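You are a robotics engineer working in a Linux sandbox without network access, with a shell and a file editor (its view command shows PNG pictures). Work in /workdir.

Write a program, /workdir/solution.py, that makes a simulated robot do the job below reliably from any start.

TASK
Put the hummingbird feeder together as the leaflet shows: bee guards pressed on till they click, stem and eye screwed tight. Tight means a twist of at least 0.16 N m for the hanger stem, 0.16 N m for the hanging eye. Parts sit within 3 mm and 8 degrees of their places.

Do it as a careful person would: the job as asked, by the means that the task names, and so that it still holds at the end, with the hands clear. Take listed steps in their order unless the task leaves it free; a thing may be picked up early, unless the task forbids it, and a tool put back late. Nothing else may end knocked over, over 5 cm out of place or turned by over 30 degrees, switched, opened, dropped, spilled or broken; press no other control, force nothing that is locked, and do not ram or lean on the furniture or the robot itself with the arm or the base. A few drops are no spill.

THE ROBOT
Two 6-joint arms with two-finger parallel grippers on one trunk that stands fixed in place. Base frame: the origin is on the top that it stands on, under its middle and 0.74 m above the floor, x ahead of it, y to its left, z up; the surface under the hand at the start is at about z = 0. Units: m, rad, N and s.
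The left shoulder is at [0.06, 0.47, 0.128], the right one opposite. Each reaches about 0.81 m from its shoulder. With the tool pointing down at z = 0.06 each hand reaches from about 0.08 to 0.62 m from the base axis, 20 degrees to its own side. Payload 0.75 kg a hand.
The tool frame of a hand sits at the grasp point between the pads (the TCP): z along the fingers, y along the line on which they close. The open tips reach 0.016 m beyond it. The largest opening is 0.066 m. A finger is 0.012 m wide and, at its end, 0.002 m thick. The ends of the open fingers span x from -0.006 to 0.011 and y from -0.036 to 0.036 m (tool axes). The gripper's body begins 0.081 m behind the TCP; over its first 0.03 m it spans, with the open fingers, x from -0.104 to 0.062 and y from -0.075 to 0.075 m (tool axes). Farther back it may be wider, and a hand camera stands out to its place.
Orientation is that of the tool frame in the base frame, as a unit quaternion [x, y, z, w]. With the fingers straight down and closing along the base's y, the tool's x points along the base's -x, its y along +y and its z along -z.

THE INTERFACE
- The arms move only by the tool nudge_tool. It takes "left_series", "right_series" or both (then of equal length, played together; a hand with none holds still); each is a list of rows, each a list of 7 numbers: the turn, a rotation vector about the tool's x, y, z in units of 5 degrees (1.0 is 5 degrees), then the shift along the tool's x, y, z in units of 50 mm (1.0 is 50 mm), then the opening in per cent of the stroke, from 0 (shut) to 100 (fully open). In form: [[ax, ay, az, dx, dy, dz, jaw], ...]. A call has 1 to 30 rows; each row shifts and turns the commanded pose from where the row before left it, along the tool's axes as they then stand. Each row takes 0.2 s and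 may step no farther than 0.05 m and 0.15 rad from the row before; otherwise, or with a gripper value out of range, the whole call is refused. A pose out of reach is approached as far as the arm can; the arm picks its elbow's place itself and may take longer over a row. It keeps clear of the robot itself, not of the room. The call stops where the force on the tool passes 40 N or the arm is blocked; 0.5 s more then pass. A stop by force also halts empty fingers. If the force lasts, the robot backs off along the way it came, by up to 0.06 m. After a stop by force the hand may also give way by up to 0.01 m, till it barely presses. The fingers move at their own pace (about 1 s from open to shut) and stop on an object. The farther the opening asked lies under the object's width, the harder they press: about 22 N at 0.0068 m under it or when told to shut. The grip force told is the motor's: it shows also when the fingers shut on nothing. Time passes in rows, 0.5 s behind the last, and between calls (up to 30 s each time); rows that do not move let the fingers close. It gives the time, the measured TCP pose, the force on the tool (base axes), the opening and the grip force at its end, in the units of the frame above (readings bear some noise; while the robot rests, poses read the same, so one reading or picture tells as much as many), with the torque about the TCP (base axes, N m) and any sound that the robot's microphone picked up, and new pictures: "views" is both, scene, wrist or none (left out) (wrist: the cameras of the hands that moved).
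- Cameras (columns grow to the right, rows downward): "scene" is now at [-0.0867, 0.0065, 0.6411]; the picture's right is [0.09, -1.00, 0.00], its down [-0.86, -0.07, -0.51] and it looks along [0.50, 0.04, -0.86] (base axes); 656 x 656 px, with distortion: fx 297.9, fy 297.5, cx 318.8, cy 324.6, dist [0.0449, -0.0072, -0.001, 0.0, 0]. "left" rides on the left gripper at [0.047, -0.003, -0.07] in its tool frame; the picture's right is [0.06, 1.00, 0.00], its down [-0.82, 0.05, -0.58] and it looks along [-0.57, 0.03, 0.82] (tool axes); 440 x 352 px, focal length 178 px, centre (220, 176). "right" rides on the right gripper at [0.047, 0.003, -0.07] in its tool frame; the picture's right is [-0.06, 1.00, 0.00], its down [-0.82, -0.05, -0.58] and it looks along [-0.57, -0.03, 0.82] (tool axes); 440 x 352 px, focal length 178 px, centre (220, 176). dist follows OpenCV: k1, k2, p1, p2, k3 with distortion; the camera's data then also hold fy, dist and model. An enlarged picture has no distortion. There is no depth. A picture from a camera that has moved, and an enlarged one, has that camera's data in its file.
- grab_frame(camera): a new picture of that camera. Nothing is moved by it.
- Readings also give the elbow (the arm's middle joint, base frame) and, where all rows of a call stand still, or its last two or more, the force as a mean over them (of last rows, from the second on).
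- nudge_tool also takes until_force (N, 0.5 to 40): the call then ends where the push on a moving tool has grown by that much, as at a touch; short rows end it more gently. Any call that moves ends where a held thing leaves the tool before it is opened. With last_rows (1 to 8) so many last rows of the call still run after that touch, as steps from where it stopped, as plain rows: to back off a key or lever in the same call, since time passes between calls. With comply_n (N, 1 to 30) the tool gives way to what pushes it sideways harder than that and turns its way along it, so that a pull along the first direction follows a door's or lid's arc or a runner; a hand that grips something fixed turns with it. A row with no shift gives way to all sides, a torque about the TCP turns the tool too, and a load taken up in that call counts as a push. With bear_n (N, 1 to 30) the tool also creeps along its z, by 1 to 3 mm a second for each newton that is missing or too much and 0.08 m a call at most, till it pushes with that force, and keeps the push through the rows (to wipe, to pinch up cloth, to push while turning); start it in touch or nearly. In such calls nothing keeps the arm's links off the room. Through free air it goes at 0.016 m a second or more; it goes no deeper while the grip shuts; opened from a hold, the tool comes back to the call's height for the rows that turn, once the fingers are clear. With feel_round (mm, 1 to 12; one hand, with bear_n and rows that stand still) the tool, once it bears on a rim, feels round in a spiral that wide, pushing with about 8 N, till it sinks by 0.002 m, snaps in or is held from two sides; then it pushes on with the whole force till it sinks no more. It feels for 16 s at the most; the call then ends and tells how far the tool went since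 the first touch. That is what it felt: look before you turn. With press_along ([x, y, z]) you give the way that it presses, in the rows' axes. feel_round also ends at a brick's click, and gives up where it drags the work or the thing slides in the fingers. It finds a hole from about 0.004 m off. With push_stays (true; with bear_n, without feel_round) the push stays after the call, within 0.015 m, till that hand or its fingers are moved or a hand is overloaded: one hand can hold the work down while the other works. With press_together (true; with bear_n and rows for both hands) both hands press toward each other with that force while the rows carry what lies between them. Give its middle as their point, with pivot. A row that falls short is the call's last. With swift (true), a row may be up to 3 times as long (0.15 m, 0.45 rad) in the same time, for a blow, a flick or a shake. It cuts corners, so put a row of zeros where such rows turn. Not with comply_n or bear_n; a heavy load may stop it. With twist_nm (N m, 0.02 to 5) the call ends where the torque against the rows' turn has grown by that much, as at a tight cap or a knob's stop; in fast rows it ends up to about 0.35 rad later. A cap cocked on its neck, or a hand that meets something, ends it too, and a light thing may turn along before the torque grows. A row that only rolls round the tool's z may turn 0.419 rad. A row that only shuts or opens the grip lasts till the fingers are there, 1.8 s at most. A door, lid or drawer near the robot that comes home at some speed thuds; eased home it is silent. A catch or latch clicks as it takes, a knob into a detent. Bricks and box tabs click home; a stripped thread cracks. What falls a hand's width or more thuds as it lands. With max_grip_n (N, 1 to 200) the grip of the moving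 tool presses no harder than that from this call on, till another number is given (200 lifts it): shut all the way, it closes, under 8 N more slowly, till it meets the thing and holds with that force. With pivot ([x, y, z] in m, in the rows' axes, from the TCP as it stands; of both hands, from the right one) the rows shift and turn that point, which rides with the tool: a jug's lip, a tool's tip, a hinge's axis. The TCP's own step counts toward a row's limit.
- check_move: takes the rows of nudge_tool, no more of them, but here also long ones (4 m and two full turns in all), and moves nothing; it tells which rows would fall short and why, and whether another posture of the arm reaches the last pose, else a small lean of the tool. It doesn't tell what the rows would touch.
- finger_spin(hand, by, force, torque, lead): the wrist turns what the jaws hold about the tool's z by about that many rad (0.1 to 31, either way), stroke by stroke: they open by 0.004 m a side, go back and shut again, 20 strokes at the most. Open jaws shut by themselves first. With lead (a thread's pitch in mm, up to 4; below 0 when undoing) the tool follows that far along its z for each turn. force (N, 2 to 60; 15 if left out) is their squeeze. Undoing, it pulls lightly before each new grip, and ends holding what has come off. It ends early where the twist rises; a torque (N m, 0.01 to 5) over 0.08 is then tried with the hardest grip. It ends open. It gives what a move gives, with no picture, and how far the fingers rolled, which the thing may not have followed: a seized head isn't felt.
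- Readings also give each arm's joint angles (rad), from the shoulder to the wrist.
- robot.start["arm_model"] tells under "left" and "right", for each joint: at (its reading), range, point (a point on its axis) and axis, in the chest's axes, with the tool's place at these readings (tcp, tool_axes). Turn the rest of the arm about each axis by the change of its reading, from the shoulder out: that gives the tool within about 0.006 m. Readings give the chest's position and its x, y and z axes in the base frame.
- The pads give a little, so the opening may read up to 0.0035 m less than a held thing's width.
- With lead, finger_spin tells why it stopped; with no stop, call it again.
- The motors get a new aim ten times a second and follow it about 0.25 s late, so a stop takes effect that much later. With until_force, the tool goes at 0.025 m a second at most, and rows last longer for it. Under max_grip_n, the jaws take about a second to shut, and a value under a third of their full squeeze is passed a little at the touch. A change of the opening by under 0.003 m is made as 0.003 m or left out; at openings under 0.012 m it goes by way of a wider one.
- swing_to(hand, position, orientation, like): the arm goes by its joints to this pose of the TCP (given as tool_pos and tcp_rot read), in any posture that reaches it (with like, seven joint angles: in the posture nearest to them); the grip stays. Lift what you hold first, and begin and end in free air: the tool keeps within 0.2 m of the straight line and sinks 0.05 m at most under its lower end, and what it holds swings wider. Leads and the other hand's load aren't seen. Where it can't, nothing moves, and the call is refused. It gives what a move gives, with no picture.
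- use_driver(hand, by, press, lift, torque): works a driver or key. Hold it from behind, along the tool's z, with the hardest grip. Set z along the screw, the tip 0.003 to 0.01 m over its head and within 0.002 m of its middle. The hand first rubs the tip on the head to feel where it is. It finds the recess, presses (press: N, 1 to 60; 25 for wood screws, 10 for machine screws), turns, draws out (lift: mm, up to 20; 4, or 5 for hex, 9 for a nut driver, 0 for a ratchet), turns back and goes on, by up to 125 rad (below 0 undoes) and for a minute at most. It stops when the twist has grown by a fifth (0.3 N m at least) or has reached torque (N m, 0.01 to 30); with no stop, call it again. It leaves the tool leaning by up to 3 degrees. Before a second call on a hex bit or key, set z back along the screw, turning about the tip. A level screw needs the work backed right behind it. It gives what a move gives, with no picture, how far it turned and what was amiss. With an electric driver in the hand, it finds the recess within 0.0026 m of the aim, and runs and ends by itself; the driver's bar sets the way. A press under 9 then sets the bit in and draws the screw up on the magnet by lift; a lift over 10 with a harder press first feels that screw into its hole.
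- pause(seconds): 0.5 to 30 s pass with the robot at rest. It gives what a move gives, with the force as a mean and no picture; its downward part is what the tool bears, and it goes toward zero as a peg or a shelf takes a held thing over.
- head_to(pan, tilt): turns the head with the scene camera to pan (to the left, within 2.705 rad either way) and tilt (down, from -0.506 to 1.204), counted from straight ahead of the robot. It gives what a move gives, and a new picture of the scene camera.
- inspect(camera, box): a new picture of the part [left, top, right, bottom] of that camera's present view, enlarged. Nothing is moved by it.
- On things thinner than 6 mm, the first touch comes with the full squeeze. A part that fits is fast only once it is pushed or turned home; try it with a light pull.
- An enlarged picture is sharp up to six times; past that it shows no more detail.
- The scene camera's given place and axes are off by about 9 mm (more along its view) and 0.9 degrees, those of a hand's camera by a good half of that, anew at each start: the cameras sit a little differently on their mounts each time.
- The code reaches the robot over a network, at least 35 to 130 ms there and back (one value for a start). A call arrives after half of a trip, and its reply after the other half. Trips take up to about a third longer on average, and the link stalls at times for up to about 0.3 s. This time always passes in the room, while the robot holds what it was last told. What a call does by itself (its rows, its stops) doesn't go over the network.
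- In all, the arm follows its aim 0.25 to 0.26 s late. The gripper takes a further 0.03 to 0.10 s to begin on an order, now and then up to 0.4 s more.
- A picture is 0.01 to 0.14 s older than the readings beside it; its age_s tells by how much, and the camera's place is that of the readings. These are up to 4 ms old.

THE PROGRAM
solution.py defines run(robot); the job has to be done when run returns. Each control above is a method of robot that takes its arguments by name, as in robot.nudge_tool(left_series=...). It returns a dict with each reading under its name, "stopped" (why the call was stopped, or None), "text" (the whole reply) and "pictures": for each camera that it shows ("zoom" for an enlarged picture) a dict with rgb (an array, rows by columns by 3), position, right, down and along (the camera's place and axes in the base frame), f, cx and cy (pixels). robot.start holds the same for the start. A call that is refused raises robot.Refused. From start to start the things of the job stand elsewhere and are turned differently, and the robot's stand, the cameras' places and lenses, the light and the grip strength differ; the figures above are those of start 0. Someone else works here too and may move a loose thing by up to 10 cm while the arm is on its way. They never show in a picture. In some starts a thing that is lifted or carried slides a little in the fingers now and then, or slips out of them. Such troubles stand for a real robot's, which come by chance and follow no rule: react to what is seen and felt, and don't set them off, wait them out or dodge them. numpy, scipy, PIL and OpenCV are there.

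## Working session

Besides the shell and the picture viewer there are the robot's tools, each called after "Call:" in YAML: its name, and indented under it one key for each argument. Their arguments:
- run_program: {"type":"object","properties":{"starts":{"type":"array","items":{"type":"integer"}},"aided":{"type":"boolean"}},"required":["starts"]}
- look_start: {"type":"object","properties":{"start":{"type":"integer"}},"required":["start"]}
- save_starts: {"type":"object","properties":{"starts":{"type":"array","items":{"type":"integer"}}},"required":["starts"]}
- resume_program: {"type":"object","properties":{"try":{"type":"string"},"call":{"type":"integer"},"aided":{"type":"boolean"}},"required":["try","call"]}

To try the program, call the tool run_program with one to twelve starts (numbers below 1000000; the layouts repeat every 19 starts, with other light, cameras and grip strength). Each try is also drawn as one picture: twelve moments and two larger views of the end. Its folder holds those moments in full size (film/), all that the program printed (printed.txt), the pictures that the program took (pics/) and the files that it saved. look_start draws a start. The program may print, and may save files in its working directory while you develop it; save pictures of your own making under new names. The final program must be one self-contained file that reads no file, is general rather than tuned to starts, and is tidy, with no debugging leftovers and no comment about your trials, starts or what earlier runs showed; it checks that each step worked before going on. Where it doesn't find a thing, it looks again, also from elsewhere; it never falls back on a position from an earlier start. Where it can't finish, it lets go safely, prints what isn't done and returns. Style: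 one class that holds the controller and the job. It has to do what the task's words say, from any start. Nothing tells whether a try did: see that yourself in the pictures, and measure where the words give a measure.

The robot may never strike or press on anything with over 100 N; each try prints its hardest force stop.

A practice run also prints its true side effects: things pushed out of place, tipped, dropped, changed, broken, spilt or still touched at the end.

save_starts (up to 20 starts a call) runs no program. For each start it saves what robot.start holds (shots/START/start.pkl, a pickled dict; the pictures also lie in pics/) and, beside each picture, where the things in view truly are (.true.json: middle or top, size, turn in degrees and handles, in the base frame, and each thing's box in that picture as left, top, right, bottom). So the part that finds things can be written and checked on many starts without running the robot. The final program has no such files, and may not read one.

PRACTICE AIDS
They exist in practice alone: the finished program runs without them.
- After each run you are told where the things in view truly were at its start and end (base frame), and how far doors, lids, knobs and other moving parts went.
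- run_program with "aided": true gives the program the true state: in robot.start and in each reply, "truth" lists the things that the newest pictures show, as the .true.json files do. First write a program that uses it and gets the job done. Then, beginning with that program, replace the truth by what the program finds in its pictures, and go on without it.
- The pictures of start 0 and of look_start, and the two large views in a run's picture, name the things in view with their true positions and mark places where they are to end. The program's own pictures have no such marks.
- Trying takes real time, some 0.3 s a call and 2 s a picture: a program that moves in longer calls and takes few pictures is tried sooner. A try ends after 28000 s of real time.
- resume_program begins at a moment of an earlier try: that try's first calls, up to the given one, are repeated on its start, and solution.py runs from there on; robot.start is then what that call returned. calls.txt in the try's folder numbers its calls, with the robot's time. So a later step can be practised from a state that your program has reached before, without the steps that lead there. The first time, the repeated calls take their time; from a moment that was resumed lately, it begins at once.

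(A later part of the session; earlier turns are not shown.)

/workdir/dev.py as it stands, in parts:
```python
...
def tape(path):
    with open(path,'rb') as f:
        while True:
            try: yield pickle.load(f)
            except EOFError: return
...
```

```bash
cd /workdir && cat src/d_job.py src/e_fit.py
```

```text
    # ------------------------------------------------------------ picking up and putting down

    def lift_for(self, part):
        """How far the fingers have to rise from a grip to be clear of the part."""
        return max(0.04, np.ptp(carry(self.pose(part), part.shape.points)[:, 2]) + 0.012)

    def choices(self, part, tilts, chart):
        """For each tilt and arm the handiest grasp of a part, as (cost, arm, tool pose)."""
        found, T = [], self.pose(part)
        for rank, tilt in enumerate(tilts):
            alike, width = grasps(part.kind, T, [tilt])
            for poses in alike[:, None] if lean(T) > 0.3 else [alike]:
                for arm in self.arms:
                    stretch = apart(poses[:, :3, 3] - HAND * poses[:, :3, 2], SHOULDERS[arm.side])
                    cost = self.effort(arm, poses) + 40 * np.maximum(stretch - 0.52, 0) + 2 * arm.parked + 3 * rank
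                    best = self.cheapest(arm, poses, cost, width + 16 * MM, chart, lift=self.lift_for(part))
                    if best is not None:
                        found.append((cost[best], arm, poses[best]))
        return sorted(found, key=lambda choice: choice[0])

    def pick(self, arm, part, grasp):
        """Grips and lifts a part."""
        self.take_turn(arm)
        hold, lift = inverse(self.pose(part)) @ grasp, rise(self.lift_for(part))
        width = grasps(part.kind, self.pose(part), [0])[1]
        arm.opening = STROKE
        self.travel(arm, lift @ grasp, self.chart())
        self.loosen(part, self.on_table(part, self.pose(part), 1.5 * MM, 2 * DEG))
        for _ in range(3):
            part.known = bool(self.observe(self.picture(arm.camera), part))
            require(part.known, f"the {part.kind} isn't where it was seen")
            grasp = self.pose(part) @ hold
            if apart(self.pose(arm.tool)[:3, 3], grasp[:3, 3]) < 5 * MM:
                break
            self.glide(arm, lift @ grasp)
        arm.opening = width + 16 * MM
        self.settle(arm, grasp, 1.5 * MM, 1.5 * MM)
        self.grip(arm, part, width)
        self.look_at_load(arm)
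        self.glide(arm, rise(0.04) @ self.pose(arm.tool), pace=0.6)

    def grip(self, arm, part, width):
        self.set_jaw(arm, 0)
        if not -5.5 * MM < arm.width - width < 2.5 * MM:
            part.known = part.fitted
            raise RuntimeError(f"the fingers have missed the {part.kind}")
        self.attach(part, arm.tool)
        part.T = shift([0, -carry(part.T, part.shape.middle[None])[0, 1], 0]) @ part.T
        self.loosen(part, [0.7 * MM, 0.7 * MM, 0.2 * MM, 0.7 * DEG, 0.7 * DEG, 4 * DEG])

    def let_go(self, arm, opening):
        """Takes the push off and opens the fingers."""
        arm.opening = opening
        self.send(arm, [self.aim_for(arm, arm.q)] * 3)

    def look_at_load(self, arm, view=None):
        """Finds the held part in the fingers, also if it has slid in them."""
        part = self.load(arm)
        view = view or self.close_up(arm.camera, part, margin=7 * MM)
        if self.observe(view, part) is False:
            self.loosen(part, [3 * MM] * 3 + [6 * DEG] * 3)
            return self.observe(view, part)
        return True

    def free_spots(self, part):
        """Places with room round them, within easy reach and off the work place, the best first."""
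        taken = self.chart(part).tight > 2 * MM
        room = cv2.distanceTransform((~taken).astype(np.uint8), cv2.DIST_L2, 5) * CELL
        spots, room = MAP_PLACES[::10, ::10].reshape(-1, 2), room[::10, ::10].ravel()
        stretch = np.minimum(*(apart(spots, shoulder) for shoulder in SHOULDERS.values()))
        need = max(0.04, self.bulk(part).radius + 0.01)
        good = ((room > need) & (abs(stretch - 0.37) < 0.13) & (spots[:, 0] > 0.1) & (abs(spots[:, 1]) < 0.5)
                & (apart(spots, WORK_PLACE) > WORK_ROOM + 0.01 + need))
        cost = apart(spots, self.place(part)) + 0.5 * apart(spots, WORK_PLACE) - 6 * np.minimum(room, need + 0.04)
        return np.c_[spots, np.zeros(len(spots))][good][np.argsort(cost[good])][:40]

    def berth(self, arm, part, in_hand, spots, tilt, chart):
        """A resting pose on one of the spots to which this grip can bring a part, or None.
        A part that stays lying is laid so that it can be stood up from there."""
        yaws = np.arange(0, 360, 20) * DEG
        for spot in spots:
            rests = resting(part.kind, spot, yaws, tilt)
            if tilt:
                rests = np.concatenate([rests, rests @ turn(Z, np.pi)])
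            poses = rests @ inverse(in_hand)
            q = self.joints(arm, poses)
            cost = self.effort(arm, poses) + 2 * abs(q[:, 3]) + 8 * np.maximum(0.8 - q[:, 4], 0)
            cost[poses[:, 2, 2] > -0.2] = np.inf
            for k in np.flatnonzero(np.isfinite(cost) & reachable(arm.side, q)) if tilt else ():
                next_grasps = grasps(part.kind, rests[k], STAND_UP_TILTS[:1])[0][:1]
                if all(self.cheapest(other, next_grasps, np.zeros(1), STROKE, chart, lift=0.04) is None
                       for other in self.arms):
                    cost[k] = np.inf
            best = self.cheapest(arm, poses, cost, STROKE, chart, lift=0.05)
            if best is not None:
                return rests[best]
        return None

    def relay(self, part, spots=None):
        """Puts a part down upright on a handier spot; where one move can't do that, lying.
        False if there is no way to."""
        spots = self.free_spots(part) if spots is None else spots
        chart, tilt = self.chart(part), lean(self.pose(part))
        ways = [(0.0, TILTS)] if tilt < 0.3 else [(0.0, STAND_UP_TILTS), (tilt, TILTS)]
        for goal, tilts in ways:
            for _, arm, grasp in self.choices(part, tilts, chart):
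                rest = self.berth(arm, part, inverse(grasp) @ self.pose(part), spots, goal, chart)
                if rest is not None:
                    self.pick(arm, part, grasp)
                    self.put_down(arm, part, rest)
                    return True
        return False

    def put_down(self, arm, part, rest):
        self.travel(arm, rise(0.04) @ rest @ inverse(part.T), self.chart())
        self.loosen(part, SLIDE)
        self.look_at_load(arm)
        goal = rest @ inverse(part.T)
        self.glide(arm, rise(6 * MM) @ goal, pace=0.6)
        self.glide(arm, rise(-2.5 * MM) @ goal, pace=0.3)
        rest = shift(np.r_[(self.pose(part) - rest)[:2, 3], 0]) @ rest
        self.assume(part, None, rest, self.on_table(part, rest, 2 * MM, 3 * DEG))
        self.let_go(arm, arm.width + 24 * MM)
        self.glide(arm, rise(0.05) @ goal, pace=0.6)

    def fetch(self, kind):
        """Picks up a part of this kind upright, with the fingers straight down.  Gives the arm."""
        for _ in range(6):
            parts = [part for part in self.loose_parts() if part.kind == kind]
            direct = [choice + (part,) for part in parts if lean(self.pose(part)) < 0.3
                      for choice in self.choices(part, [0], self.chart(part))]
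            if direct:
                _, arm, grasp, part = min(direct, key=lambda choice: choice[0])
                self.pick(arm, part, grasp)
                return arm
            neighbours = [other for other in self.loose_parts() if other.kind != kind and not other.fitted
                          and any(apart(self.place(other), self.place(part)) < 0.1 for part in parts)]
            if not any(self.relay(part) for part in parts + neighbours):
                break
        raise RuntimeError(f"no {kind} can be gripped")

    # ------------------------------------------------------------ fitting

    def free_seats(self, kind):
        """The part that bears this kind of part, and the poses on it that are still free."""
        spec = KINDS[kind]
        base = next(part for part in self.parts if part.kind == spec.base)
        seats = turn(Z, np.arange(spec.count) * 72 * DEG) @ shift(np.array(spec.seat) * MM)
        for part in self.parts:
            if part.kind == kind and part.fitted:
                seats = seats[apart(seats[:, :3, 3], part.seat[:3, 3]) > 0.02]
        yaws = np.arange(0, 360, 72 if kind == "flower" else 15) * DEG
        return base, (seats[:, None] @ turn(Z, yaws)).reshape(-1, 4, 4)

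    def choose_seat(self, arm, part, chart):
        """Takes the handiest seat for the held part: near the arm, with the cover in the hand camera's view."""
        base, seats = self.free_seats(part.kind)
        spec, poses = KINDS[part.kind], self.pose(base) @ seats @ inverse(part.T)
        cost = self.effort(arm, poses) + 30 * apart(poses[:, :3, 3], SHOULDERS[arm.side])
        if spec.count > 1:
            cost += 2.5 * abs(wrap(heading(poses[:, :3, 0]) - heading(poses[:, :3, 3] - self.place(base))))
        if spec.threaded:
            cost += 3 * abs(self.joints(arm, poses)[:, 5] + 2.5)
        best = self.cheapest(arm, poses, cost, arm.width + 16 * MM, chart, lift=(spec.entry + spec.hover) * MM)
        require(best is not None, f"this arm can't bring the {part.kind} to its place")
        part.bearer, part.seat = base, seats[best]

    def off_seat(self, part):
        """A part's pose as seen from its seat."""
        return inverse(self.pose(part.bearer) @ part.seat) @ self.pose(part)

    def tool_at(self, part, height):
        """The tool pose that holds the gripped part so high over its seat."""
        return self.pose(part.bearer) @ part.seat @ rise(height) @ inverse(part.T)

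    def take_aim(self, arm, part):
        """Looks at the held part and at the feeder below it."""
        if part is self.cover:
            view = self.close_up(self.scene, self.cover, self.dish)
            require(self.observe(view, self.cover), "the cover isn't seen in the hand")
            self.dish.known = self.observe(view, self.dish) is not False
            require(self.dish.known, "the dish isn't where it was seen")
            return
        view = self.close_up(arm.camera, self.cover)
        self.cover.known = bool(self.observe(view, self.cover))
        require(self.cover.known, "the feeder isn't where it was seen")
        self.loosen(part, SLIDE)
        require(self.look_at_load(arm, view if part.kind == "stem" else None), f"the {part.kind} isn't seen in the hand")
        for other in self.parts:
            if other.fitted and (other is part.bearer is not self.cover or other.kind == "flower"
                                 and apart(self.place(other), self.place(part)) < 0.02):
                self.observe(self.close_up(arm.camera, other, margin=6 * MM), other)

    def enter(self, arm, part):
        """Lowers the held part on to its peg or rod by the shoulder alone, which keeps it in line.
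        If it stands on the tip, the wrist slides it about under a light push until it drops."""
        entry = KINDS[part.kind].entry * MM
        goal = self.tool_at(part, entry)
        self.settle(arm, rise(3.5 * MM) @ goal, 1.0 * MM, 2 * MM)
        way = entry - 6 * MM - self.off_seat(part)[2, 3]
        down = np.eye(6)[1] * way / levers(arm.side, arm.q)[1, 2]
        self.follow(arm, arm.q + np.linspace(0, 1, 4)[1:, None] * down)
        for k in range(12):
            if self.off_seat(part)[2, 3] < entry - 2.3 * MM:
                return True
            spiral = 0.45 * MM * np.sqrt(k) * np.array([np.cos(2.4 * k), np.sin(2.4 * k)])
            change = self.fine_move(arm, np.r_[(goal - self.pose(arm.tool))[:2, 3] + spiral, 0], [1, 0.4 * MM, 0.4 * MM])
            aim = self.aim_for(arm, arm.q + change, np.sign(change) * 1.8 + [0, 1, 1, 0, 0, 0], 3.0)
            self.send(arm, [aim, aim])
        return False

    def fit(self, arm, part):
        """Brings the held part to its place on the feeder."""
        spec, chart = KINDS[part.kind], self.chart()
        self.choose_seat(arm, part, chart)
        hover = (spec.entry + spec.hover) * MM
        if part is self.cover:
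            aside = np.array(SHOULDERS[arm.side]) - self.place(self.dish)
            self.travel(arm, shift(0.15 * aside / np.linalg.norm(aside) * [1, 1, 0]) @ self.tool_at(part, hover), chart)
            self.loosen(part, SLIDE)
            self.look_at_load(arm)
            self.loosen(self.dish, self.on_table(self.dish, self.pose(self.dish), 1.5 * MM, 0))
            self.take_aim(arm, part)
        else:
            self.loosen(self.cover, self.on_table(self.cover, self.pose(self.cover), 0.5 * MM, 1 * DEG))
        self.travel(arm, self.tool_at(part, hover), chart)
        for _ in range(4):
            self.take_aim(arm, part)
            part.fitted = self.enter(arm, part)
            if part.fitted:
                break
            self.glide(arm, self.tool_at(part, hover), pace=0.5)
        require(part.fitted, f"the {part.kind} doesn't go on")
        self.sounds = []
        if spec.threaded:
            self.run_down(arm, part)
        else:
            self.glide(arm, self.tool_at(part, -2.5 * MM), pace=0.35)
            require(self.off_seat(part)[2, 3] < 2.5 * MM, f"the {part.kind} doesn't go all the way down")
            if part.kind == "guard":
                self.push(arm, 15)
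            part.secure = part.kind != "guard" or "snap" in self.sounds
            self.leave_on_seat(arm, part)
        self.glide(arm, rise(self.lift_for(part)) @ self.pose(arm.tool), pace=0.6)

    def leave_on_seat(self, arm, part):
        spin = heading(self.off_seat(part)[:3, 0])
        self.assume(part, part.bearer, part.seat @ turn(Z, spin), [0.5 * MM, 0.5 * MM, 0.3 * MM, 0, 0, 2 * DEG])
        self.let_go(arm, 2 * np.hypot(*part.shape.points.T[:2]).max() + 14 * MM if KINDS[part.kind].threaded
                    else arm.width + 16 * MM)
        if part is self.cover:  # from now on the cover is what shows where the feeder is
            self.attach(part, None)
            self.attach(self.dish, part)
            self.dish.shape = SHAPES["stud"]
        elif part.kind == "moat":
            part.bearer.shape = SHAPES["tip"]

    def press_home(self, guard):
        """Presses on a guard's top until it clicks."""
        poses = self.pose(guard) @ rise(guard.shape.top) @ turn(Z, np.arange(24) * 15 * DEG) @ DOWN @ shift([-PAD_X, 0, -TIP_Z])
        chart = self.chart(guard)
        arm = min(self.arms, key=lambda arm: apart(SHOULDERS[arm.side], self.place(guard)))
        cost = abs(wrap(heading(poses[:, :3, 0]) - heading(self.place(guard) - self.place(self.cover))))
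        best = self.cheapest(arm, poses, cost, STROKE, chart, lift=0.03)
        require(best is not None, "a guard is out of reach")
        hold = inverse(self.pose(guard)) @ poses[best]
        self.take_turn(arm)
        arm.opening = STROKE
        self.travel(arm, rise(0.025) @ poses[best], self.chart())
        self.track_feeder(arm, 1 * MM, 1 * DEG)
        self.set_jaw(arm, 6 * MM)
        self.settle(arm, rise(3 * MM) @ self.pose(guard) @ hold, 1 * MM, 2 * MM)
        self.glide(arm, rise(-3 * MM) @ self.pose(guard) @ hold, pace=0.3)
        self.sounds = []
        for force in (14, 20, 26):
            if "snap" not in self.sounds:
                self.push(arm, force)
        self.push(arm, 0)
        height = (self.pose(arm.tool) - self.pose(guard) @ hold)[2, 3]
        guard.secure = "snap" in self.sounds or abs(height) < 1.5 * MM
        self.glide(arm, rise(0.03) @ self.pose(arm.tool), pace=0.6)
        require(guard.secure, "a guard doesn't click")

    # ------------------------------------------------------------ screwing

    def track_feeder(self, arm, slide, spin):
        """Finds the feeder in the hand camera after it may have shifted and turned.  Gives the turn."""
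        before = self.pose(self.cover)
        self.loosen(self.cover, self.on_table(self.cover, before, slide, spin))
        turns = turn(Z, np.arange(-1, 1.01, 1 / 12) * min(3 * spin, 36 * DEG))
        self.cover.known = bool(self.observe(self.picture(arm.camera), self.cover, 3 * slide, turns))
        require(self.cover.known, "the feeder isn't where it was seen")
        return abs(gap(before, self.pose(self.cover))[5])

    def roll(self, arm, end, stride, twist):
        """Rolls the wrist clockwise up to a reading.  True if it met this twist on the way."""
        angles = np.arange(stride, max(end - arm.q[5], 2 * stride), stride)[:30]
        return not self.send(arm, arm.aim + np.outer(angles, np.eye(6)[5]), twist_nm=twist)

    def regrip(self, arm, part, rolls):
        """Takes a screw anew, with the wrist as far back as this range of rolls allows."""
        poses, width = grasps(part.kind, rise(2 * MM) @ self.pose(part), [0])
        q = self.joints(arm, poses)
        best = np.where(q[:, 5] > rolls[0], q[:, 5], np.inf).argmin()
        self.send(arm, [np.r_[arm.aim[:5], q[best, 5]]])
        self.settle(arm, poses[best], 1.5 * MM, 1.5 * MM)
        self.grip(arm, part, width)

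    def run_down(self, arm, part):
        """One stroke on the gripped screw.  True if it has come to its seat, where the feeder turns along."""
        self.push(arm, 2)
        felt = self.roll(arm, ROLLS[-1], 0.3, SEATED_TWIST)
        seen = self.track_feeder(arm, 3 * MM, 30 * DEG) > 10 * DEG
        self.leave_on_seat(arm, part)
        return felt or seen

    def steady(self, helper, arm):
        """Presses the helper's fingertips on the cover, on either side of a flower.
        Gives the range of rolls in which the other hand keeps clear of the helper."""
        holds = (turn(Z, np.arange(5) * 72 * DEG) @ shift([64 * MM, 0, DECK * MM]) @ turn(Y, 52 * DEG)
                 @ DOWN @ shift([2 * MM, 0, -TIP_Z]))
        poses, chart = self.pose(self.cover) @ holds, self.chart()
        q = self.joints(helper, poses)
        away = heading(np.array(SHOULDERS[helper.side]) - self.place(self.cover)) - np.sign(SHOULDERS[helper.side][1]) * 45 * DEG
        cost = abs(wrap(heading(-poses[:, :3, 2]) - away)) + 5 * np.maximum(0.6 - q[:, 4], 0)
        best = self.cheapest(helper, rise(6 * MM) @ poses, cost, STROKE, chart, lift=0.02)
        require(best is not None, "the other hand can't hold the feeder")
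        T = poses[best]
        tools = self.pose(arm.tool) @ turn(Z, ROLLS - arm.q[5])
        clear = np.array([cdist(carry(tool, GRIPPER_BODY), carry(T, GRIPPER_BODY)).min() > 0.022 for tool in tools])
        runs = np.split(np.arange(len(ROLLS)), np.flatnonzero(np.diff(clear)) + 1)
        rolls = ROLLS[max(runs, key=lambda run: clear[run].sum())]
        self.send(arm, [np.r_[arm.aim[:5], rolls[0]]])
        helper.opening = STROKE
        self.travel(helper, rise(0.01) @ T @ rise(-0.09), chart)
        self.glide(helper, rise(0.008) @ T, pace=0.6)
        self.glide(helper, rise(-0.004) @ T, pace=0.3)
        self.push(helper, 12)
        return rolls

    def screw_tight(self, part):
        """Runs a screw down to its seat, then tightens it while the other hand holds the feeder."""
        choices = self.choices(part, [0], self.chart(part))
        require(choices, f"the {part.kind} is out of reach")
        _, arm, grasp = choices[0]
        helper = self.arms[arm is self.arms[0]]
        self.take_turn(arm)
        arm.opening = STROKE
        self.travel(arm, rise(self.lift_for(part)) @ grasp, self.chart())
        hold = inverse(self.pose(part)) @ grasp
        self.track_feeder(arm, 1 * MM, 1 * DEG)
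        self.glide(arm, rise(4 * MM) @ self.pose(part) @ hold, pace=0.7)
        for _ in range(20):
            self.regrip(arm, part, ROLLS)
            if self.run_down(arm, part):
                break
        rolls = self.steady(helper, arm)
        for _ in range(8):
            self.track_feeder(arm, 2 * MM, 3 * DEG)
            self.regrip(arm, part, rolls)
            part.secure = self.roll(arm, rolls[-1], 0.05, TIGHT_TWIST)
            self.leave_on_seat(arm, part)
            if part.secure:
                break
        self.withdraw(helper)
        self.track_feeder(arm, 2 * MM, 3 * DEG)
        self.withdraw(arm)
        require(part.secure, f"the {part.kind} doesn't get tight")
```

```bash
cd /workdir && cat src/f_steps.py dev.py mk.sh
```

```text
    # ------------------------------------------------------------ the job

    def withdraw(self, arm):
        """Draws the tool back along its fingers, a little upward, as far as it takes to be in the clear."""
        chart, here = self.chart(), self.pose(arm.tool)
        poses = np.array([rise(0.012) @ here @ rise(-way) for way in np.arange(0.02, 0.17, 0.02)])
        q = self.joints(arm, poses)
        clear = self.is_clear(arm, q, arm.width, chart, True)
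        self.glide(arm, rise(0.012) @ here, pace=0.5)
        self.glide(arm, poses[clear.argmax() if clear.any() else reachable(arm.side, q).sum() - 1], pace=0.7)
        self.take_command(arm)

    def free_hand(self, arm):
        """Leaves what a hand holds where it is safe, and brings the hand into the clear."""
        part = self.load(arm)
        if part and part.fitted:
            self.leave_on_seat(arm, part)
        elif part:
            self.withdraw(arm)
            tilts = sorted(np.array(KINDS[part.kind].leans) * DEG, key=lambda tilt: abs(tilt - lean(self.pose(part))))
            rests = (self.berth(arm, part, part.T, self.free_spots(part), tilt, self.chart()) for tilt in tilts)
            rest = next((rest for rest in rests if rest is not None), None)
            require(rest is not None, f"there is no place for the {part.kind}")
            self.put_down(arm, part, rest)
        else:
            self.let_go(arm, arm.width + 12 * MM)
        self.withdraw(arm)

    def attempt(self, action, *arguments):
        """Does a step; after a setback it frees the hands, looks over the table and tries another way."""
        for self.setbacks in range(TRIES):
            try:
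                if self.setbacks:
                    self.free_hands()
                    self.survey()
                return action(*arguments)
            except (RuntimeError, self.robot.Refused) as trouble:
                print("Setback:", trouble)
        raise RuntimeError("too many setbacks")

    def free_hands(self):
        for arm in sorted(self.arms, key=lambda arm: arm.opening == 0):
            if not arm.parked:
                self.free_hand(arm)

    def in_the_way(self, part):
        need = 0.19 if part is self.cover else WORK_ROOM + max(part.shape.radius - 0.018, 0)
        return apart(WORK_PLACE, self.place(part)) < need

    def set_dish(self):
        """Stands the dish on the work place, with room round it."""
        for _ in self.parts:
            blocking = [part for part in self.loose_parts() if part is not self.dish and self.in_the_way(part)]
            if not any(self.relay(part) for part in blocking):
                break
        require(not blocking, "the work place can't be cleared")
        if apart(self.place(self.dish), WORK_PLACE) > 8 * MM:
            require(self.relay(self.dish, [WORK_PLACE]), "the dish can't be moved")
        self.dish.fitted = self.dish.secure = True

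    def add(self, kind, count):
        """Sees to it that so many parts of a kind are on the feeder, and fast."""
        parts = [part for part in self.parts if part.kind == kind]
        if sum(part.fitted for part in parts) < count:
            arm = self.fetch(kind)
            self.fit(arm, self.load(arm))
        for part in parts:
            if part.fitted and not part.secure:
                self.screw_tight(part) if KINDS[kind].threaded else self.press_home(part)

    def build(self):
        try:
            for arm in self.arms:
                self.take_command(arm)
            self.attempt(self.survey)
            for arm in self.arms[::-1]:
                self.attempt(self.calibrate, arm)
            self.attempt(self.set_dish)
            for kind in list(KINDS)[1:]:
                for count in range(KINDS[kind].count):
                    self.attempt(self.add, kind, count + 1)
        except (RuntimeError, self.robot.Refused) as trouble:
            print("Giving up:", trouble)
        self.finish()

    def finish(self):
        for _ in range(3):
            try:
                self.free_hands()
                for arm in self.arms:
                    self.park(arm)
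                break
            except (RuntimeError, self.robot.Refused) as trouble:
                print("Setback:", trouble)
        missing = [part.kind for part in self.parts if not part.secure]
        print("Not done: " + ", ".join(missing) if missing else "The feeder is put together.")


def run(robot):
    Feeder(robot).build()
import sys,os,pickle,time,traceback,numpy as np,cv2
sys.path.insert(0,'/workdir')
import feeder as F
from feeder import *
np.set_printoptions(precision=2,suppress=True,linewidth=200)
cv2.setNumThreads(1)
NAMES={'feeder dish':'dish','feeder cover':'cover','feeder flower':'flower','ant moat':'moat','bee guard':'guard','hanger stem':'stem','hanging eye':'eye'}
OUT=[None]
def say(*a):
    if OUT[0] is None: OUT[0]=open('dev.txt','w')
    print(*a,file=OUT[0],flush=True)
class Tap:
    def __init__(s,robot,n=0):
        s.r=robot; s.start=robot.start; s.Refused=robot.Refused; s.n=n; s.last=dict(robot.start)
        s.f=open('tape.pkl','wb'); pickle.dump(('start',{},dict(robot.start),n),s.f)
    def __getattr__(s,name):
        def call(**kw):
            s.n+=1
            try: r=getattr(s.r,name)(**kw)
            except s.Refused as e:
                pickle.dump((name,kw,str(e),s.n),s.f); say(s.n,'REFUSED',name,e); raise
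            pickle.dump((name,kw,dict(r),s.n),s.f); s.f.flush(); s.last.update(r); s.reply=r
            return r
        return call
def tape(path):
    with open(path,'rb') as f:
        while True:
            try: yield pickle.load(f)
            except EOFError: return
class End(BaseException): pass
class Replay:
    class Refused(Exception): pass
    def __init__(s,folder,n=0):
        s.it=tape(folder+'/tape.pkl'); _,_,s.start,s.n=next(s.it); s.last=dict(s.start)
        while s.n<n:
            _,_,r,s.n=next(s.it)
            if isinstance(r,dict): s.last.update(r)
    def __getattr__(s,name):
        def call(**kw):
            try: nm,k,r,s.n=next(s.it)
            except StopIteration: raise End('tape over')
            if nm!=name: raise End(f'diverged at {s.n}: {name} vs {nm}')
            if isinstance(r,str): raise s.Refused(r)
            s.last.update(r); s.reply=r; return r
        return call
def overlay(f,view,part,T0=None,scale=2):
    im=cv2.resize(np.clip(view.image,0,255).astype(np.uint8),None,fx=scale,fy=scale,interpolation=cv2.INTER_CUBIC) if not hasattr(view,'drawn') else view.drawn
    hid=f.hidden(view,part)
    for T,c in ((T0,(255,0,255)),(f.relation(part,view.camera)[0],(0,0,255))):
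        if T is None: continue
        _,at,n,_=outline(view,part.shape,T,hid)
        for p in (at+0.5)*scale-0.5: cv2.circle(im,tuple(np.round(p*8).astype(int)),5,c,-1,cv2.LINE_AA,3)
    if len(at):
        off,ok=find_edges(view,at,n,part.shape.colour,2.5)
        for p in ((at+n*off[:,None])[ok]+0.5)*scale-0.5: cv2.circle(im,tuple(np.round(p*8).astype(int)),4,(0,255,0),-1,cv2.LINE_AA,3)
    view.drawn=im; return im
LASTFIT=[None]
_fit=F.fit_outline
def fit_(*a): LASTFIT[0]=r=_fit(*a); return r
F.fit_outline=fit_
class Dev(Feeder):
    DRAW=None; VERB=1
    def tag(s): return f'[{s.robot.n} {s.robot.last.get("time",0):.0f}s]'
    def nm(s,p): return p.kind+str([id(x) for x in s.parts].index(id(p)))
    def true(s,part):
        T=[t for t in s.robot.last.get('truth',[]) if NAMES.get(t['name'])==part.kind]
        if not T: return None
        return min(T,key=lambda t:np.linalg.norm(t['centre']-s.place(part)))
    def observe(s,view,part,*a,**k):
        T0=s.relation(part,view.camera)[0]; LASTFIT[0]=None
        r=super().observe(view,part,*a,**k); f=LASTFIT[0]
        T1,J=s.relation(part,view.camera); d=gap(T0,T1); t=s.true(part)
        if r is not None or s.VERB>1:
            say(s.tag(),'  obs',view.camera.name,'z%.1f'%(view.f/view.camera.f),s.nm(part),r,'share %.2f/%d'%(f.share,f.total) if f else '','d',d[:3]*1000,np.round(d[3:]/DEG,1),*(('err',np.round((s.place(part)-t['centre'])*1000,1),'tilt',t['tilt']) if t else ()))
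        if s.DRAW and s.DRAW(s.robot.n,r): cv2.imwrite(f'/workdir/v/o{s.robot.n:04d}.png',overlay(s,view,part,T0)[...,::-1])
        return r
    def follow(s,arm,goals):
        super().follow(arm,goals)
        e=(forward(arm.side,arm.q)-forward(arm.side,goals[-1]))[:3,3]*1000
        if s.VERB>0: say(s.tag(),'  go',arm.side[0],len(goals),np.round(s.pose(arm.tool)[:3,3]*1000).astype(int),'e',np.round(e,1),'dq',np.round((arm.q-goals[-1])*1000).astype(int),'F',s.reply.get(arm.side+'_contact_force'))
    def enter(s,arm,part):
        n=s.robot.n; r=super().enter(arm,part)
        say(s.tag(),'enter',s.nm(part),r,'off',s.off_seat(part)[:3,3]*1000,'entry',KINDS[part.kind].entry,'calls',s.robot.n-n); return r
    def roll(s,arm,end,stride,twist):
        q=arm.q[5]; r=super().roll(arm,end,stride,twist); p=s.load(arm)
        say(s.tag(),'roll %.2f -> %.2f'%(q,arm.q[5]),r,'T',s.reply[arm.side+'_ft_torque'][2],'F',s.reply['left_contact_force'],s.reply['right_contact_force'],'w',arm.width,'off',s.off_seat(p)[:3,3]*1000,s.reply['stopped']); return r
    def track_feeder(s,*a):
        r=super().track_feeder(*a)
        say(s.tag(),'track %.1f'%(r/DEG),*[(k,t['centre'],t['yaw'],t['tilt']) for k in ('cover','stem','eye') for t in s.robot.last.get('truth',[]) if NAMES.get(t['name'])==k and t['centre'][2]>0.04]); return r
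    def attempt(s,action,*a):
        s.save(action.__name__+str([show(s,x) for x in a])); return super().attempt(action,*a)
    def free_hands(s):
        say(s.tag(),'FREE HANDS'); return super().free_hands()
    def fine_move(s,arm,off,tol):
        r=super().fine_move(arm,off,tol)
        if tol[0]==1: say(s.tag(),'  seek',off[:2]*1000,'z %.1f'%(s.pose(arm.tool)[2,3]*1000),'F',s.reply[arm.side+'_contact_force'])
        return r
    def let_go(s,arm,*a):
        p=s.load(arm)
        if p: say(s.tag(),'let_go',s.nm(p),'at',s.pose(p)[:3,3]*1000,'lean %.1f'%(lean(s.pose(p))/DEG),'w',arm.width,'F',s.reply.get(arm.side+'_contact_force'))
        return super().let_go(arm,*a)
    def take_readings(s,r):
        extra={k:v for k,v in r.items() if not k.startswith(('left','right','chest','head')) and k not in('time','text','stopped','pictures','truth')}
        extra.pop('stops so far',0)
        if extra: say(s.tag(),'  EXTRA',extra)
        if 'out of reach' in r['text']: say(s.tag(),'  REACH',r['text'][-250:])
        return super().take_readings(r)
    def save(s,label=''):
        pickle.dump({k:v for k,v in s.__dict__.items() if k!='robot'},open(f'ck{s.robot.n}.pkl','wb')); say(s.tag(),'CHECKPOINT',label)
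def show(s,x):
    if isinstance(x,Record): return x.side if getattr(x,'side',None) else s.nm(x) if hasattr(x,'kind') else '.'
    if isinstance(x,np.ndarray) and x.shape==(4,4): return '%s/%.0f'%(np.round(x[:3,3]*1000).astype(int),lean(x)/DEG)
    if isinstance(x,dict): return '{..}'
    return str(x)[:60]
def trace(name):
    if not hasattr(Feeder,name): return
    def f(s,*a,**k):
        say(s.tag(),name,*[show(s,x) for x in a]); t=time.process_time()
        try: r=getattr(super(Dev,s),name)(*a,**k)
        except Exception as e: say(s.tag(),name,'RAISED',repr(e)); raise
        if r is not True and r is not None: say(s.tag(),name,'->',show(s,r),'w',[round(a.width*1000,1) for a in s.arms])
        return r
    setattr(Dev,name,f)
for n in 'survey calibrate pick relay put_down fetch set_dish fit screw_tight steady press_home withdraw finish'.split(): trace(n)
def make(robot,ck=None):
    if ck:
        s=Dev.__new__(Dev); s.__dict__.update(pickle.load(open(ck,'rb'))); n=int(os.path.basename(ck)[2:-4])
        s.robot=Tap(robot,n) if not isinstance(robot,Replay) else robot
        return s
    return Dev(Tap(robot) if not isinstance(robot,Replay) else robot)
def calib(s):
    for a in s.arms:
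        sd=np.sqrt(np.diag(s.P))*1000
        say(a.side,'bias',a.bias*1000,'sd',sd[a.columns][:6],'base',a.base*1000,'mount',a.camera.T[:3,3]*1000,'sd',sd[a.camera.columns][:3])

def rest(s,kind,count=1):
    """The job from this step on."""
    try:
        for k in list(KINDS)[list(KINDS).index(kind):]:
            for c in range(count if k==kind else 1,KINDS[k].count+1): s.attempt(s.add,k,c)
    except RuntimeError as e: print('Giving up',e)
    s.finish()
#!/bin/sh
cd /workdir && cat src/[a-f]_*.py > feeder.py && python3 -c "import feeder"
```

```bash
cd /workdir && ls runs/022_start12 runs/022_start12/film | head -60; awk '/^\[33[0-9] /,/^\[36[0-9] /' runs/022_start12/dev.txt | grep -v '^chest\|^head' | cut -c1-260 | head -70
```

```text
runs/022_start12:
calls.txt
ck103.pkl
ck118.pkl
ck138.pkl
ck170.pkl
ck2.pkl
ck21.pkl
ck220.pkl
ck250.pkl
ck267.pkl
ck294.pkl
ck31.pkl
ck312.pkl
ck332.pkl
ck43.pkl
ck69.pkl
ck87.pkl
dev.txt
film
film.png
pics
printed.txt
solution.py
tape.pkl

runs/022_start12/film:
00_0s.png
01_21s.png
02_68s.png
03_92s.png
04_119s.png
05_154s.png
06_202s.png
07_262s.png
08_321s.png
09_378s.png
10_471s.png
11_563s.png
[330 516s]   EXTRA {'heard': 'snap'}
[332 519s]   go l 4 [224  55 103] e [-0.5  4.1 -0.9] dq [ 0 -9 17  5 -2  2] F [0.2, 0.0, -1.2]
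[332 519s] CHECKPOINT add['stem', '1']
[332 519s] fetch stem
[332 519s] relay stem12
[332 519s] pick right stem12 [ 413 -128   17]/150
[333 523s]   go l 15 [280 471 250] e [-0.1  1.4 -0.4] dq [ 3 -1  2  3 -2  8] F [0.4, 0.0, 1.4]
[334 527s]   go r 14 [ 411 -125   57] e [-2.   2.2 -0.2] dq [ 4  0  1  5 -2  3] F [-4.3, -3.1, -0.1]
[335 527s]   obs right z1.0 stem12 True share 0.87/157 d [-5.36 -0.26 -0.38] [ 0.   2.4 -0.2] err [ 9.6 10.5 -0.4] tilt 94
[336 528s]   go r 2 [ 415 -131   56] e [ 0.1  0.2 -1.3] dq [-1  5 -4  2  2  4] F [2.2, 2.0, -0.2]
[337 528s]   obs right z1.0 stem12 True share 0.87/158 d [-0.17 -0.16  0.1 ] [-0.   0.2 -0. ] err [ 9.6 10.4 -0.4] tilt 94
[338 530s]   go r 5 [ 415 -129   16] e [ 0.2  1.7 -0.9] dq [  3   6 -10  -2   1  -1] F [0.4, 0.2, -0.1]
[339 532s]   go r 1 [ 415 -131   17] e [-0.  -0.5  0.2] dq [ 0  0  0 -2  2 -1] F [-1.5, -1.5, 0.0]
[341 533s]   obs right z1.7 stem12 True share 0.80/274 d [-0.02 -1.23 -0.42] [-0.6  0.5 -0.1] err [ 9.7  9.7 -0.7] tilt 95
[342 535s]   EXTRA {'stopped in row 5 (right hand)': 'the held thing left the tool; the commanded pose is now the measured one'}
[342 535s] pick RAISED RuntimeError('the stem has slipped out of the fingers')
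[342 535s] relay RAISED RuntimeError('the stem has slipped out of the fingers')
[342 535s] fetch RAISED RuntimeError('the stem has slipped out of the fingers')
[342 535s] FREE HANDS
[343 536s] withdraw right
[344 537s]   go r 3 [ 418 -129   78] e [1.6 1.2 8.2] dq [  0  -9 -16   0   7  -1] F [0.1, 0.1, -1.7]
[345 539s]   REACH is at the shoulder); short by 0.005 m and 0.0 rad)
right joints allow a turn about the tool's z of: [2.967, -3.142]
[346 540s] withdraw RAISED RuntimeError('a pose is out of reach')
[346 540s] FREE HANDS
[347 541s] withdraw right
[348 542s]   REACH is at the shoulder); short by 0.007 m and 0.0 rad)
right joints allow a turn about the tool's z of: [2.967, -3.142]
[349 543s] withdraw RAISED RuntimeError('a pose is out of reach')
[349 543s] FREE HANDS
[350 544s] withdraw right
[351 545s]   REACH is at the shoulder); short by 0.007 m and 0.0 rad)
right joints allow a turn about the tool's z of: [2.967, -3.142]
[352 546s] withdraw RAISED RuntimeError('a pose is out of reach')
[352 546s] FREE HANDS
[353 547s] withdraw right
[354 548s]   go r 2 [ 422 -126   96] e [ -1.6  -1.3 -10.7] dq [  0 -17  74  -1 -43  -4] F [0.0, -1.0, -0.9]
[355 549s]   REACH  at the shoulder); short by 0.003 m and 0.017 rad)
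right joints allow a turn about the tool's z of: [2.967, -3.142]
[356 550s] withdraw RAISED RuntimeError('a pose is out of reach')
[356 550s] FREE HANDS
[357 551s] withdraw right
[358 552s]   REACH is at the shoulder); short by 0.007 m and 0.0 rad)
right joints allow a turn about the tool's z of: [2.967, -3.142]
[359 553s] withdraw RAISED RuntimeError('a pose is out of reach')
[359 553s] finish
[359 553s] FREE HANDS
[360 554s] withdraw right
```

```bash
cd /workdir && cat runs/022_start12/printed.txt | head -30; sed -n 330,350p runs/022_start12/calls.txt | cut -c1-250; ls runs/022_start12/pics | sed -n 1,400p | tr '\n' ' ' | cut -c1-3000
```

```text
Setback: a pose is out of reach
Setback: a pose is out of reach
Setback: the guard doesn't go all the way down
Setback: the guard doesn't go all the way down
Setback: the stem has slipped out of the fingers
Setback: a pose is out of reach
Setback: a pose is out of reach
Setback: a pose is out of reach
Setback: a pose is out of reach
Setback: a pose is out of reach
Giving up: too many setbacks
Setback: a pose is out of reach
Setback: a pose is out of reach
Setback: a pose is out of reach
Not done: stem, moat, eye
330 515.9 s nudge_tool
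331 517.2 s nudge_tool
332 518.9 s nudge_tool
333 523.0 s nudge_tool
334 527.0 s nudge_tool
335 527.1 s grab_frame
336 528.4 s nudge_tool
337 528.6 s grab_frame
338 530.5 s nudge_tool
339 531.6 s nudge_tool
340 532.8 s nudge_tool
341 533.0 s inspect
342 534.6 s nudge_tool
343 535.9 s nudge_tool
344 537.3 s nudge_tool
345 538.7 s nudge_tool
346 539.5 s swing_to
347 540.8 s nudge_tool
348 541.9 s nudge_tool
349 542.7 s swing_to
350 544.0 s nudge_tool
000_left.json 000_left.png 000_right.json 000_right.png 000_scene.json 000_scene.png 006_scene.json 006_scene.png 007_zoom.json 007_zoom.png 008_zoom.json 008_zoom.png 009_zoom.json 009_zoom.png 010_zoom.json 010_zoom.png 011_zoom.json 011_zoom.png 012_zoom.json 012_zoom.png 013_zoom.json 013_zoom.png 014_zoom.json 014_zoom.png 015_zoom.json 015_zoom.png 016_zoom.json 016_zoom.png 017_zoom.json 017_zoom.png 018_zoom.json 018_zoom.png 019_zoom.json 019_zoom.png 020_zoom.json 020_zoom.png 022_zoom.json 022_zoom.png 023_zoom.json 023_zoom.png 025_right.json 025_right.png 028_right.json 028_right.png 030_right.json 030_right.png 033_right.json 033_right.png 035_right.json 035_right.png 039_left.json 039_left.png 042_left.json 042_left.png 044_left.json 044_left.png 048_left.json 048_left.png 051_left.json 051_left.png 055_right.json 055_right.png 059_zoom.json 059_zoom.png 063_zoom.json 063_zoom.png 070_right.json 070_right.png 075_zoom.json 075_zoom.png 079_zoom.json 079_zoom.png 088_left.json 088_left.png 092_left.json 092_left.png 096_left.json 096_left.png 097_zoom.json 097_zoom.png 099_zoom.json 099_zoom.png 109_right.json 109_right.png 114_zoom.json 114_zoom.png 117_zoom.json 117_zoom.png 118_zoom.json 118_zoom.png 126_right.json 126_right.png 130_zoom.json 130_zoom.png 133_zoom.json 133_zoom.png 134_zoom.json 134_zoom.png 144_right.json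 144_right.png 147_zoom.json 147_zoom.png 151_zoom.json 151_zoom.png 152_zoom.json 152_zoom.png 169_left.json 169_left.png 174_zoom.json 174_zoom.png 177_zoom.json 177_zoom.png 184_left.json 184_left.png 188_zoom.json 188_zoom.png 192_zoom.json 192_zoom.png 193_zoom.json 193_zoom.png 203_right.json 203_right.png 211_scene.json 211_scene.png 213_right.json 213_right.png 221_scene.json 221_scene.png 223_right.json 223_right.png 226_zoom.json 226_zoom.png 229_zoom.json 229_zoom.png 236_right.json 236_right.png 240_zoom.json 240_zoom.png 244_zoom.json 244_zoom.png 245_zoom.json 245_zoom.png 254_right.json 254_right.png 259_zoom.json 259_zoom.png 262_zoom.json 262_zoom.png 263_zoom.json 263_zoom.png 264_zoom.json 264_zoom.png 275_scene.json 275_scene.png 277_right.json 277_right.png 286_right.json 286_right.png 290_zoom.json 290_zoom.png 293_zoom.json 293_zoom.png 294_zoom.json 294_zoom.png 295_zoom.json 295_zoom.png 304_right.json 304_right.png 308_zoom.json 308_zoom.png 311_zoom.json 311_zoom.png 312_zoom.json 312_zoom.png 313_zoom.json 313_zoom.png 323_scene.json 323_scene.png 325_right.json 325_right.png 333_right.json 333_right.png 337_zoom.json 337_zoom.png 341_zoom.json 341_zoom.png 342_zoom.json 342_zoom.png 343_zoom.json 343_zoom.png 355_left.json 355_left.png 358_zoom.json 358_zoom.png 361_zoom.json 361_zoom.png 362_zoom.json 362_zoom.png 363_zoom.json 363_zoom.png 375_right.json 375_right.png 377_right.json 377_right.png 381_zoom.json 381_zoom.png 
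```

```bash
cd /workdir && cat > t1.py <<'E'
from dev import *
ims=[]
for name,kw,r,n in tape('runs/022_start12/tape.pkl'):
    if 337<=n<=343 and isinstance(r,dict):
        print(n,name,{k:v for k,v in kw.items() if 'series' not in k}, r.get('right_width'), r.get('right_grip_force'), r.get('right_contact_force'), r.get('right_tool_pos'))
        if n in(342,): print(r['text'][:600])
        for k,p in r.get('pictures',{}).items(): ims.append(cv2.resize(p['rgb'],(660,528)))
        for t in r.get('truth',[]):
            if t['name']=='hanger stem': print('   ',t)
cv2.imwrite('v/a.png',np.hstack(ims)[...,::-1])
E
python3 t1.py
```

```text
337 grab_frame {'camera': 'right'} None None None None
    {'name': 'hanger stem', 'centre': [0.408, -0.139, 0.01], 'size': [0.026, 0.026, 0.088], 'yaw': -43.0, 'tilt': 94, 'foot_top_z': [-0.011, 0.03]}
338 nudge_tool {} 0.0281 0.0 [0.4, 0.2, -0.1] [0.406, -0.1422, 0.0207]
    {'name': 'hanger stem', 'centre': [0.408, -0.139, 0.01], 'size': [0.026, 0.026, 0.088], 'yaw': -43.0, 'tilt': 94, 'foot_top_z': [-0.011, 0.03]}
339 nudge_tool {} 0.0281 0.1 [-1.5, -1.5, 0.0] [0.4057, -0.1444, 0.0216]
    {'name': 'hanger stem', 'centre': [0.408, -0.139, 0.01], 'size': [0.026, 0.026, 0.088], 'yaw': -43.0, 'tilt': 94, 'foot_top_z': [-0.011, 0.03]}
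340 nudge_tool {} 0.0107 32.6 [0.8, 2.3, 0.8] [0.4061, -0.1443, 0.0214]
    {'name': 'hanger stem', 'centre': [0.408, -0.139, 0.01], 'size': [0.026, 0.026, 0.088], 'yaw': -42.0, 'tilt': 95, 'foot_top_z': [-0.011, 0.03]}
341 inspect {'camera': 'right', 'box': [77, 58, 339, 268]} None None None None
    {'name': 'hanger stem', 'centre': [0.408, -0.139, 0.01], 'size': [0.026, 0.026, 0.088], 'yaw': -42.0, 'tilt': 95, 'foot_top_z': [-0.011, 0.03]}
342 nudge_tool {} 0.0 26.0 [1.4, 0.8, -1.6] [0.407, -0.1447, 0.0592]
time: 534.6
left_tool_pos: [0.2685, 0.4644, 0.2509]
left_tcp_rot: [0.005, 1.0, 0.018, 0.005]
left_contact_force: [0.4, -0.3, 0.0]
left_ft_torque: [0.05, 0.02, 0.03]
left_width: 0.031
left_grip_force: 0.1
left_joint angles: [0.061, -0.501, 0.0, 1.97, -0.037, 1.665, 0.047]
left_elbow: [-0.0321, 0.4761, 0.42]
right_tool_pos: [0.407, -0.1447, 0.0592]
right_tcp_rot: [-0.314, 0.908, -0.074, -0.265]
right_contact_force: [1.4, 0.8, -1.6]
right_ft_torque: [0.03, -0.03, 0.02]
right_width: 0.0
right_grip_force: 26.0
right_joint angles: [0.726, 0.97, 0.0, 0.667, 0.072, 2.059, 0.075]
right_elbow: [0.27, -0
    {'name': 'hanger stem', 'centre': [0.424, -0.141, 0.01], 'size': [0.026, 0.026, 0.088], 'yaw': -53.0, 'tilt': 94, 'foot_top_z': [-0.011, 0.03]}
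343 nudge_tool {} 0.0119 0.0 [0.7, 1.0, -1.7] [0.4073, -0.1444, 0.0613]
    {'name': 'hanger stem', 'centre': [0.424, -0.141, 0.01], 'size': [0.026, 0.026, 0.088], 'yaw': -53.0, 'tilt': 94, 'foot_top_z': [-0.011, 0.03]}
```

View /workdir/v/a.png

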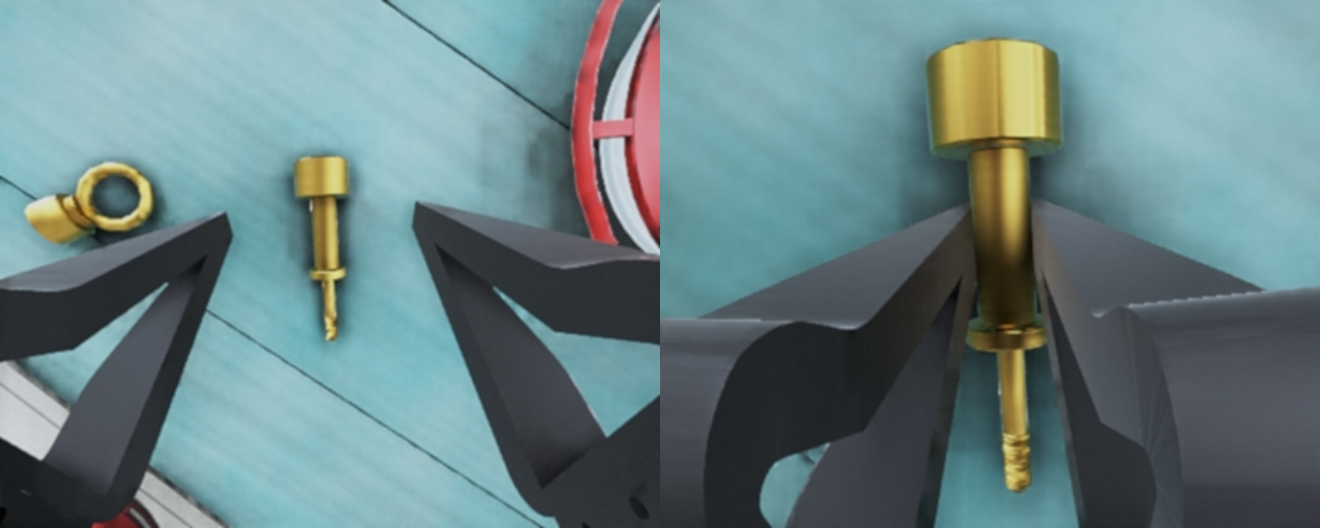

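```bash
cd /workdir && awk '/^\[36[0-9] /,0' runs/022_start8/dev.txt | grep -v '  go \|  obs\|CHECK\|seek\|^chest\|^head\|joints allow\|let_go\|withdraw\|EXTRA' | cut -c1-215 | sed 's/the torque grew by the amount asked.*/TWIST/' | head -90
```

```text
[363 527s] enter moat13 True off [ 0.69  0.06 30.  ] entry 33.9 calls 3
[366 531s] fetch eye
[366 531s] relay eye14
[366 531s] pick left eye14 [548 223  18]/180
[373 542s] put_down left eye14 [487 221  14]/104
[379 554s] relay eye14
[379 554s] pick left eye14 [468 185  15]/142
[385 561s] put_down left eye14 [475 200   0]/0
[391 573s] pick left eye14 [476 200  20]/180
[398 584s] fetch -> left w [21.0, 65.7]
[398 584s] fit left eye14
[404 593s] enter eye14 True off [ 1.1  -0.18  6.35] entry 9.9 calls 2
[406 598s] roll -2.41 -> 2.68 False T 0.06 F [-1.6, 1.6, -1.8] [-0.1, -0.3, 0.5] w 0.021 off [3.6  1.45 0.76] None
[407 598s] track 28.2 ('cover', [0.265, 0.015, 0.044], -139.0, 0) ('stem', [0.265, 0.016, 0.096], 40.0, 0) ('eye', [0.265, 0.016, 0.158], 141.0, 0)
[409 601s] screw_tight eye14
[411 602s] track 0.0 ('cover', [0.265, 0.015, 0.044], -139.0, 0) ('stem', [0.265, 0.016, 0.096], 40.0, 0) ('eye', [0.265, 0.016, 0.158], 141.0, 0)
[418 614s] roll -0.44 -> 2.55 False T 0.02 F [-1.1, 1.7, 2.6] [0.4, -0.5, 1.0] w 0.021 off [ 3.49 -0.31 -0.57] None
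[419 614s] track 1.5 ('cover', [0.266, 0.015, 0.044], -140.0, 0) ('stem', [0.265, 0.016, 0.096], 38.0, 0) ('eye', [0.265, 0.015, 0.157], -31.0, 0)
[425 624s] roll -0.58 -> 2.70 False T 0.03 F [-0.4, 2.0, 2.7] [-0.6, 0.2, -0.1] w 0.021 off [-0.09 -1.73 -1.07] None
[426 624s] track 2.4 ('cover', [0.268, 0.013, 0.044], -143.0, 0) ('stem', [0.268, 0.013, 0.096], 36.0, 0) ('eye', [0.268, 0.013, 0.157], 140.0, 0)
[434 636s] roll -0.43 -> 2.56 False T 0.02 F [0.6, -0.5, 7.0] [0.1, 0.2, 0.4] w 0.021 off [ 2.89  1.01 -0.93] None
[435 636s] track 0.5 ('cover', [0.267, 0.013, 0.043], -143.0, 0) ('stem', [0.267, 0.013, 0.096], 35.0, 0) ('eye', [0.267, 0.013, 0.156], -31.0, 0)
[441 646s] roll -0.59 -> 2.70 False T 0.0 F [-1.7, 1.7, 3.6] [-0.1, 0.2, 0.0] w 0.021 off [-0.49  1.06 -0.75] None
[442 646s] track 0.8 ('cover', [0.267, 0.01, 0.044], -144.0, 0) ('stem', [0.267, 0.01, 0.096], 34.0, 0) ('eye', [0.267, 0.01, 0.156], 139.0, 0)
[449 656s] roll -0.44 -> 2.55 False T 0.04 F [0.3, 0.4, 9.4] [-0.7, 0.5, 0.1] w 0.021 off [ 2.29  2.2  -0.69] None
[450 656s] track 1.1 ('cover', [0.266, 0.009, 0.043], -145.0, 0) ('stem', [0.266, 0.009, 0.096], 34.0, 0) ('eye', [0.266, 0.009, 0.155], -32.0, 0)
[456 664s] roll -0.58 -> 0.04 True T -0.08 F [0.0, 0.1, 0.3] [-0.1, 0.7, -0.2] w 0.021 off [ 0.8  -0.8  -0.42] stopped in row 4 (left hand): TWIST
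[457 664s] track 1.6 ('cover', [0.266, 0.008, 0.044], -147.0, 0) ('stem', [0.265, 0.009, 0.096], 32.0, 0) ('eye', [0.265, 0.009, 0.155], -68.0, 0)
[458 666s] steady right left
[459 668s] steady RAISED RuntimeError('there is no free way')
[459 668s] screw_tight RAISED RuntimeError('there is no free way')
[459 668s] FREE HANDS
[463 672s] survey
[466 681s] screw_tight eye14
[468 686s] track 0.3 ('cover', [0.266, 0.008, 0.044], -147.0, 0) ('stem', [0.265, 0.009, 0.096], 32.0, 0) ('eye', [0.265, 0.009, 0.155], -68.0, 0)
[474 692s] roll -0.83 -> -0.79 True T -0.16 F [1.0, -0.4, -0.3] [1.3, 2.5, 4.5] w 0.0192 off [ 0.86 -2.21 -0.25] stopped in row 2 (right hand): TWIST
[475 692s] track 16.5 ('cover', [0.265, 0.012, 0.043], -163.0, 0) ('stem', [0.264, 0.013, 0.096], 15.0, 0) ('eye', [0.264, 0.013, 0.155], -85.0, 0)
[476 694s] steady left right
[481 703s] steady -> [-2.75 -2.65 -2.55 -2.45 -2.35 -2.25 -2.15 -2.05 -1.95 -1.85 w [66.0, 48.3]
[482 703s] track 0.1 ('cover', [0.265, 0.012, 0.044], -163.0, 0) ('stem', [0.264, 0.013, 0.096], 15.0, 0) ('eye', [0.265, 0.013, 0.155], -84.0, 0)
[489 713s] screw_tight RAISED RuntimeError('the fingers have missed the eye')
[489 713s] FREE HANDS
[497 722s] survey
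[500 732s] screw_tight eye14
[502 736s] track 0.1 ('cover', [0.264, 0.012, 0.044], -163.0, 0) ('stem', [0.264, 0.012, 0.096], 16.0, 0) ('eye', [0.264, 0.012, 0.155], -84.0, 0)
[509 744s] roll 0.05 -> 0.54 True T -0.09 F [0.3, 1.0, -1.7] [-0.5, -0.2, 0.3] w 0.0195 off [ 1.81 -0.27  0.01] stopped in row 3 (left hand): TWIST
[510 744s] track 32.8 ('cover', [0.264, 0.013, 0.044], 164.0, 0) ('stem', [0.264, 0.013, 0.096], -17.0, 0) ('eye', [0.264, 0.013, 0.155], -117.0, 0)
[511 745s] steady right left
[516 756s] steady -> [-2.75 -2.65 -2.55 -2.45 -2.35 -2.25 -2.15 -2.05 -1.95 -1.85 w [48.3, 66.0]
[517 756s] track 0.1 ('cover', [0.264, 0.013, 0.043], 164.0, 0) ('stem', [0.264, 0.013, 0.096], -17.0, 0) ('eye', [0.264, 0.013, 0.155], -116.0, 0)
[525 766s] roll -2.67 -> -2.38 True T -0.04 F [0.2, -0.5, 2.1] [0.2, -0.4, 1.8] w 0.0195 off [ 2.79 -2.19  0.  ] stopped in row 7 (left hand): TWIST
[530 771s] track 2.1 ('cover', [0.265, 0.013, 0.044], 162.0, 0) ('stem', [0.265, 0.014, 0.096], -20.0, 0) ('eye', [0.265, 0.014, 0.155], -126.0, 0)
[533 775s] finish
[533 775s] FREE HANDS
```

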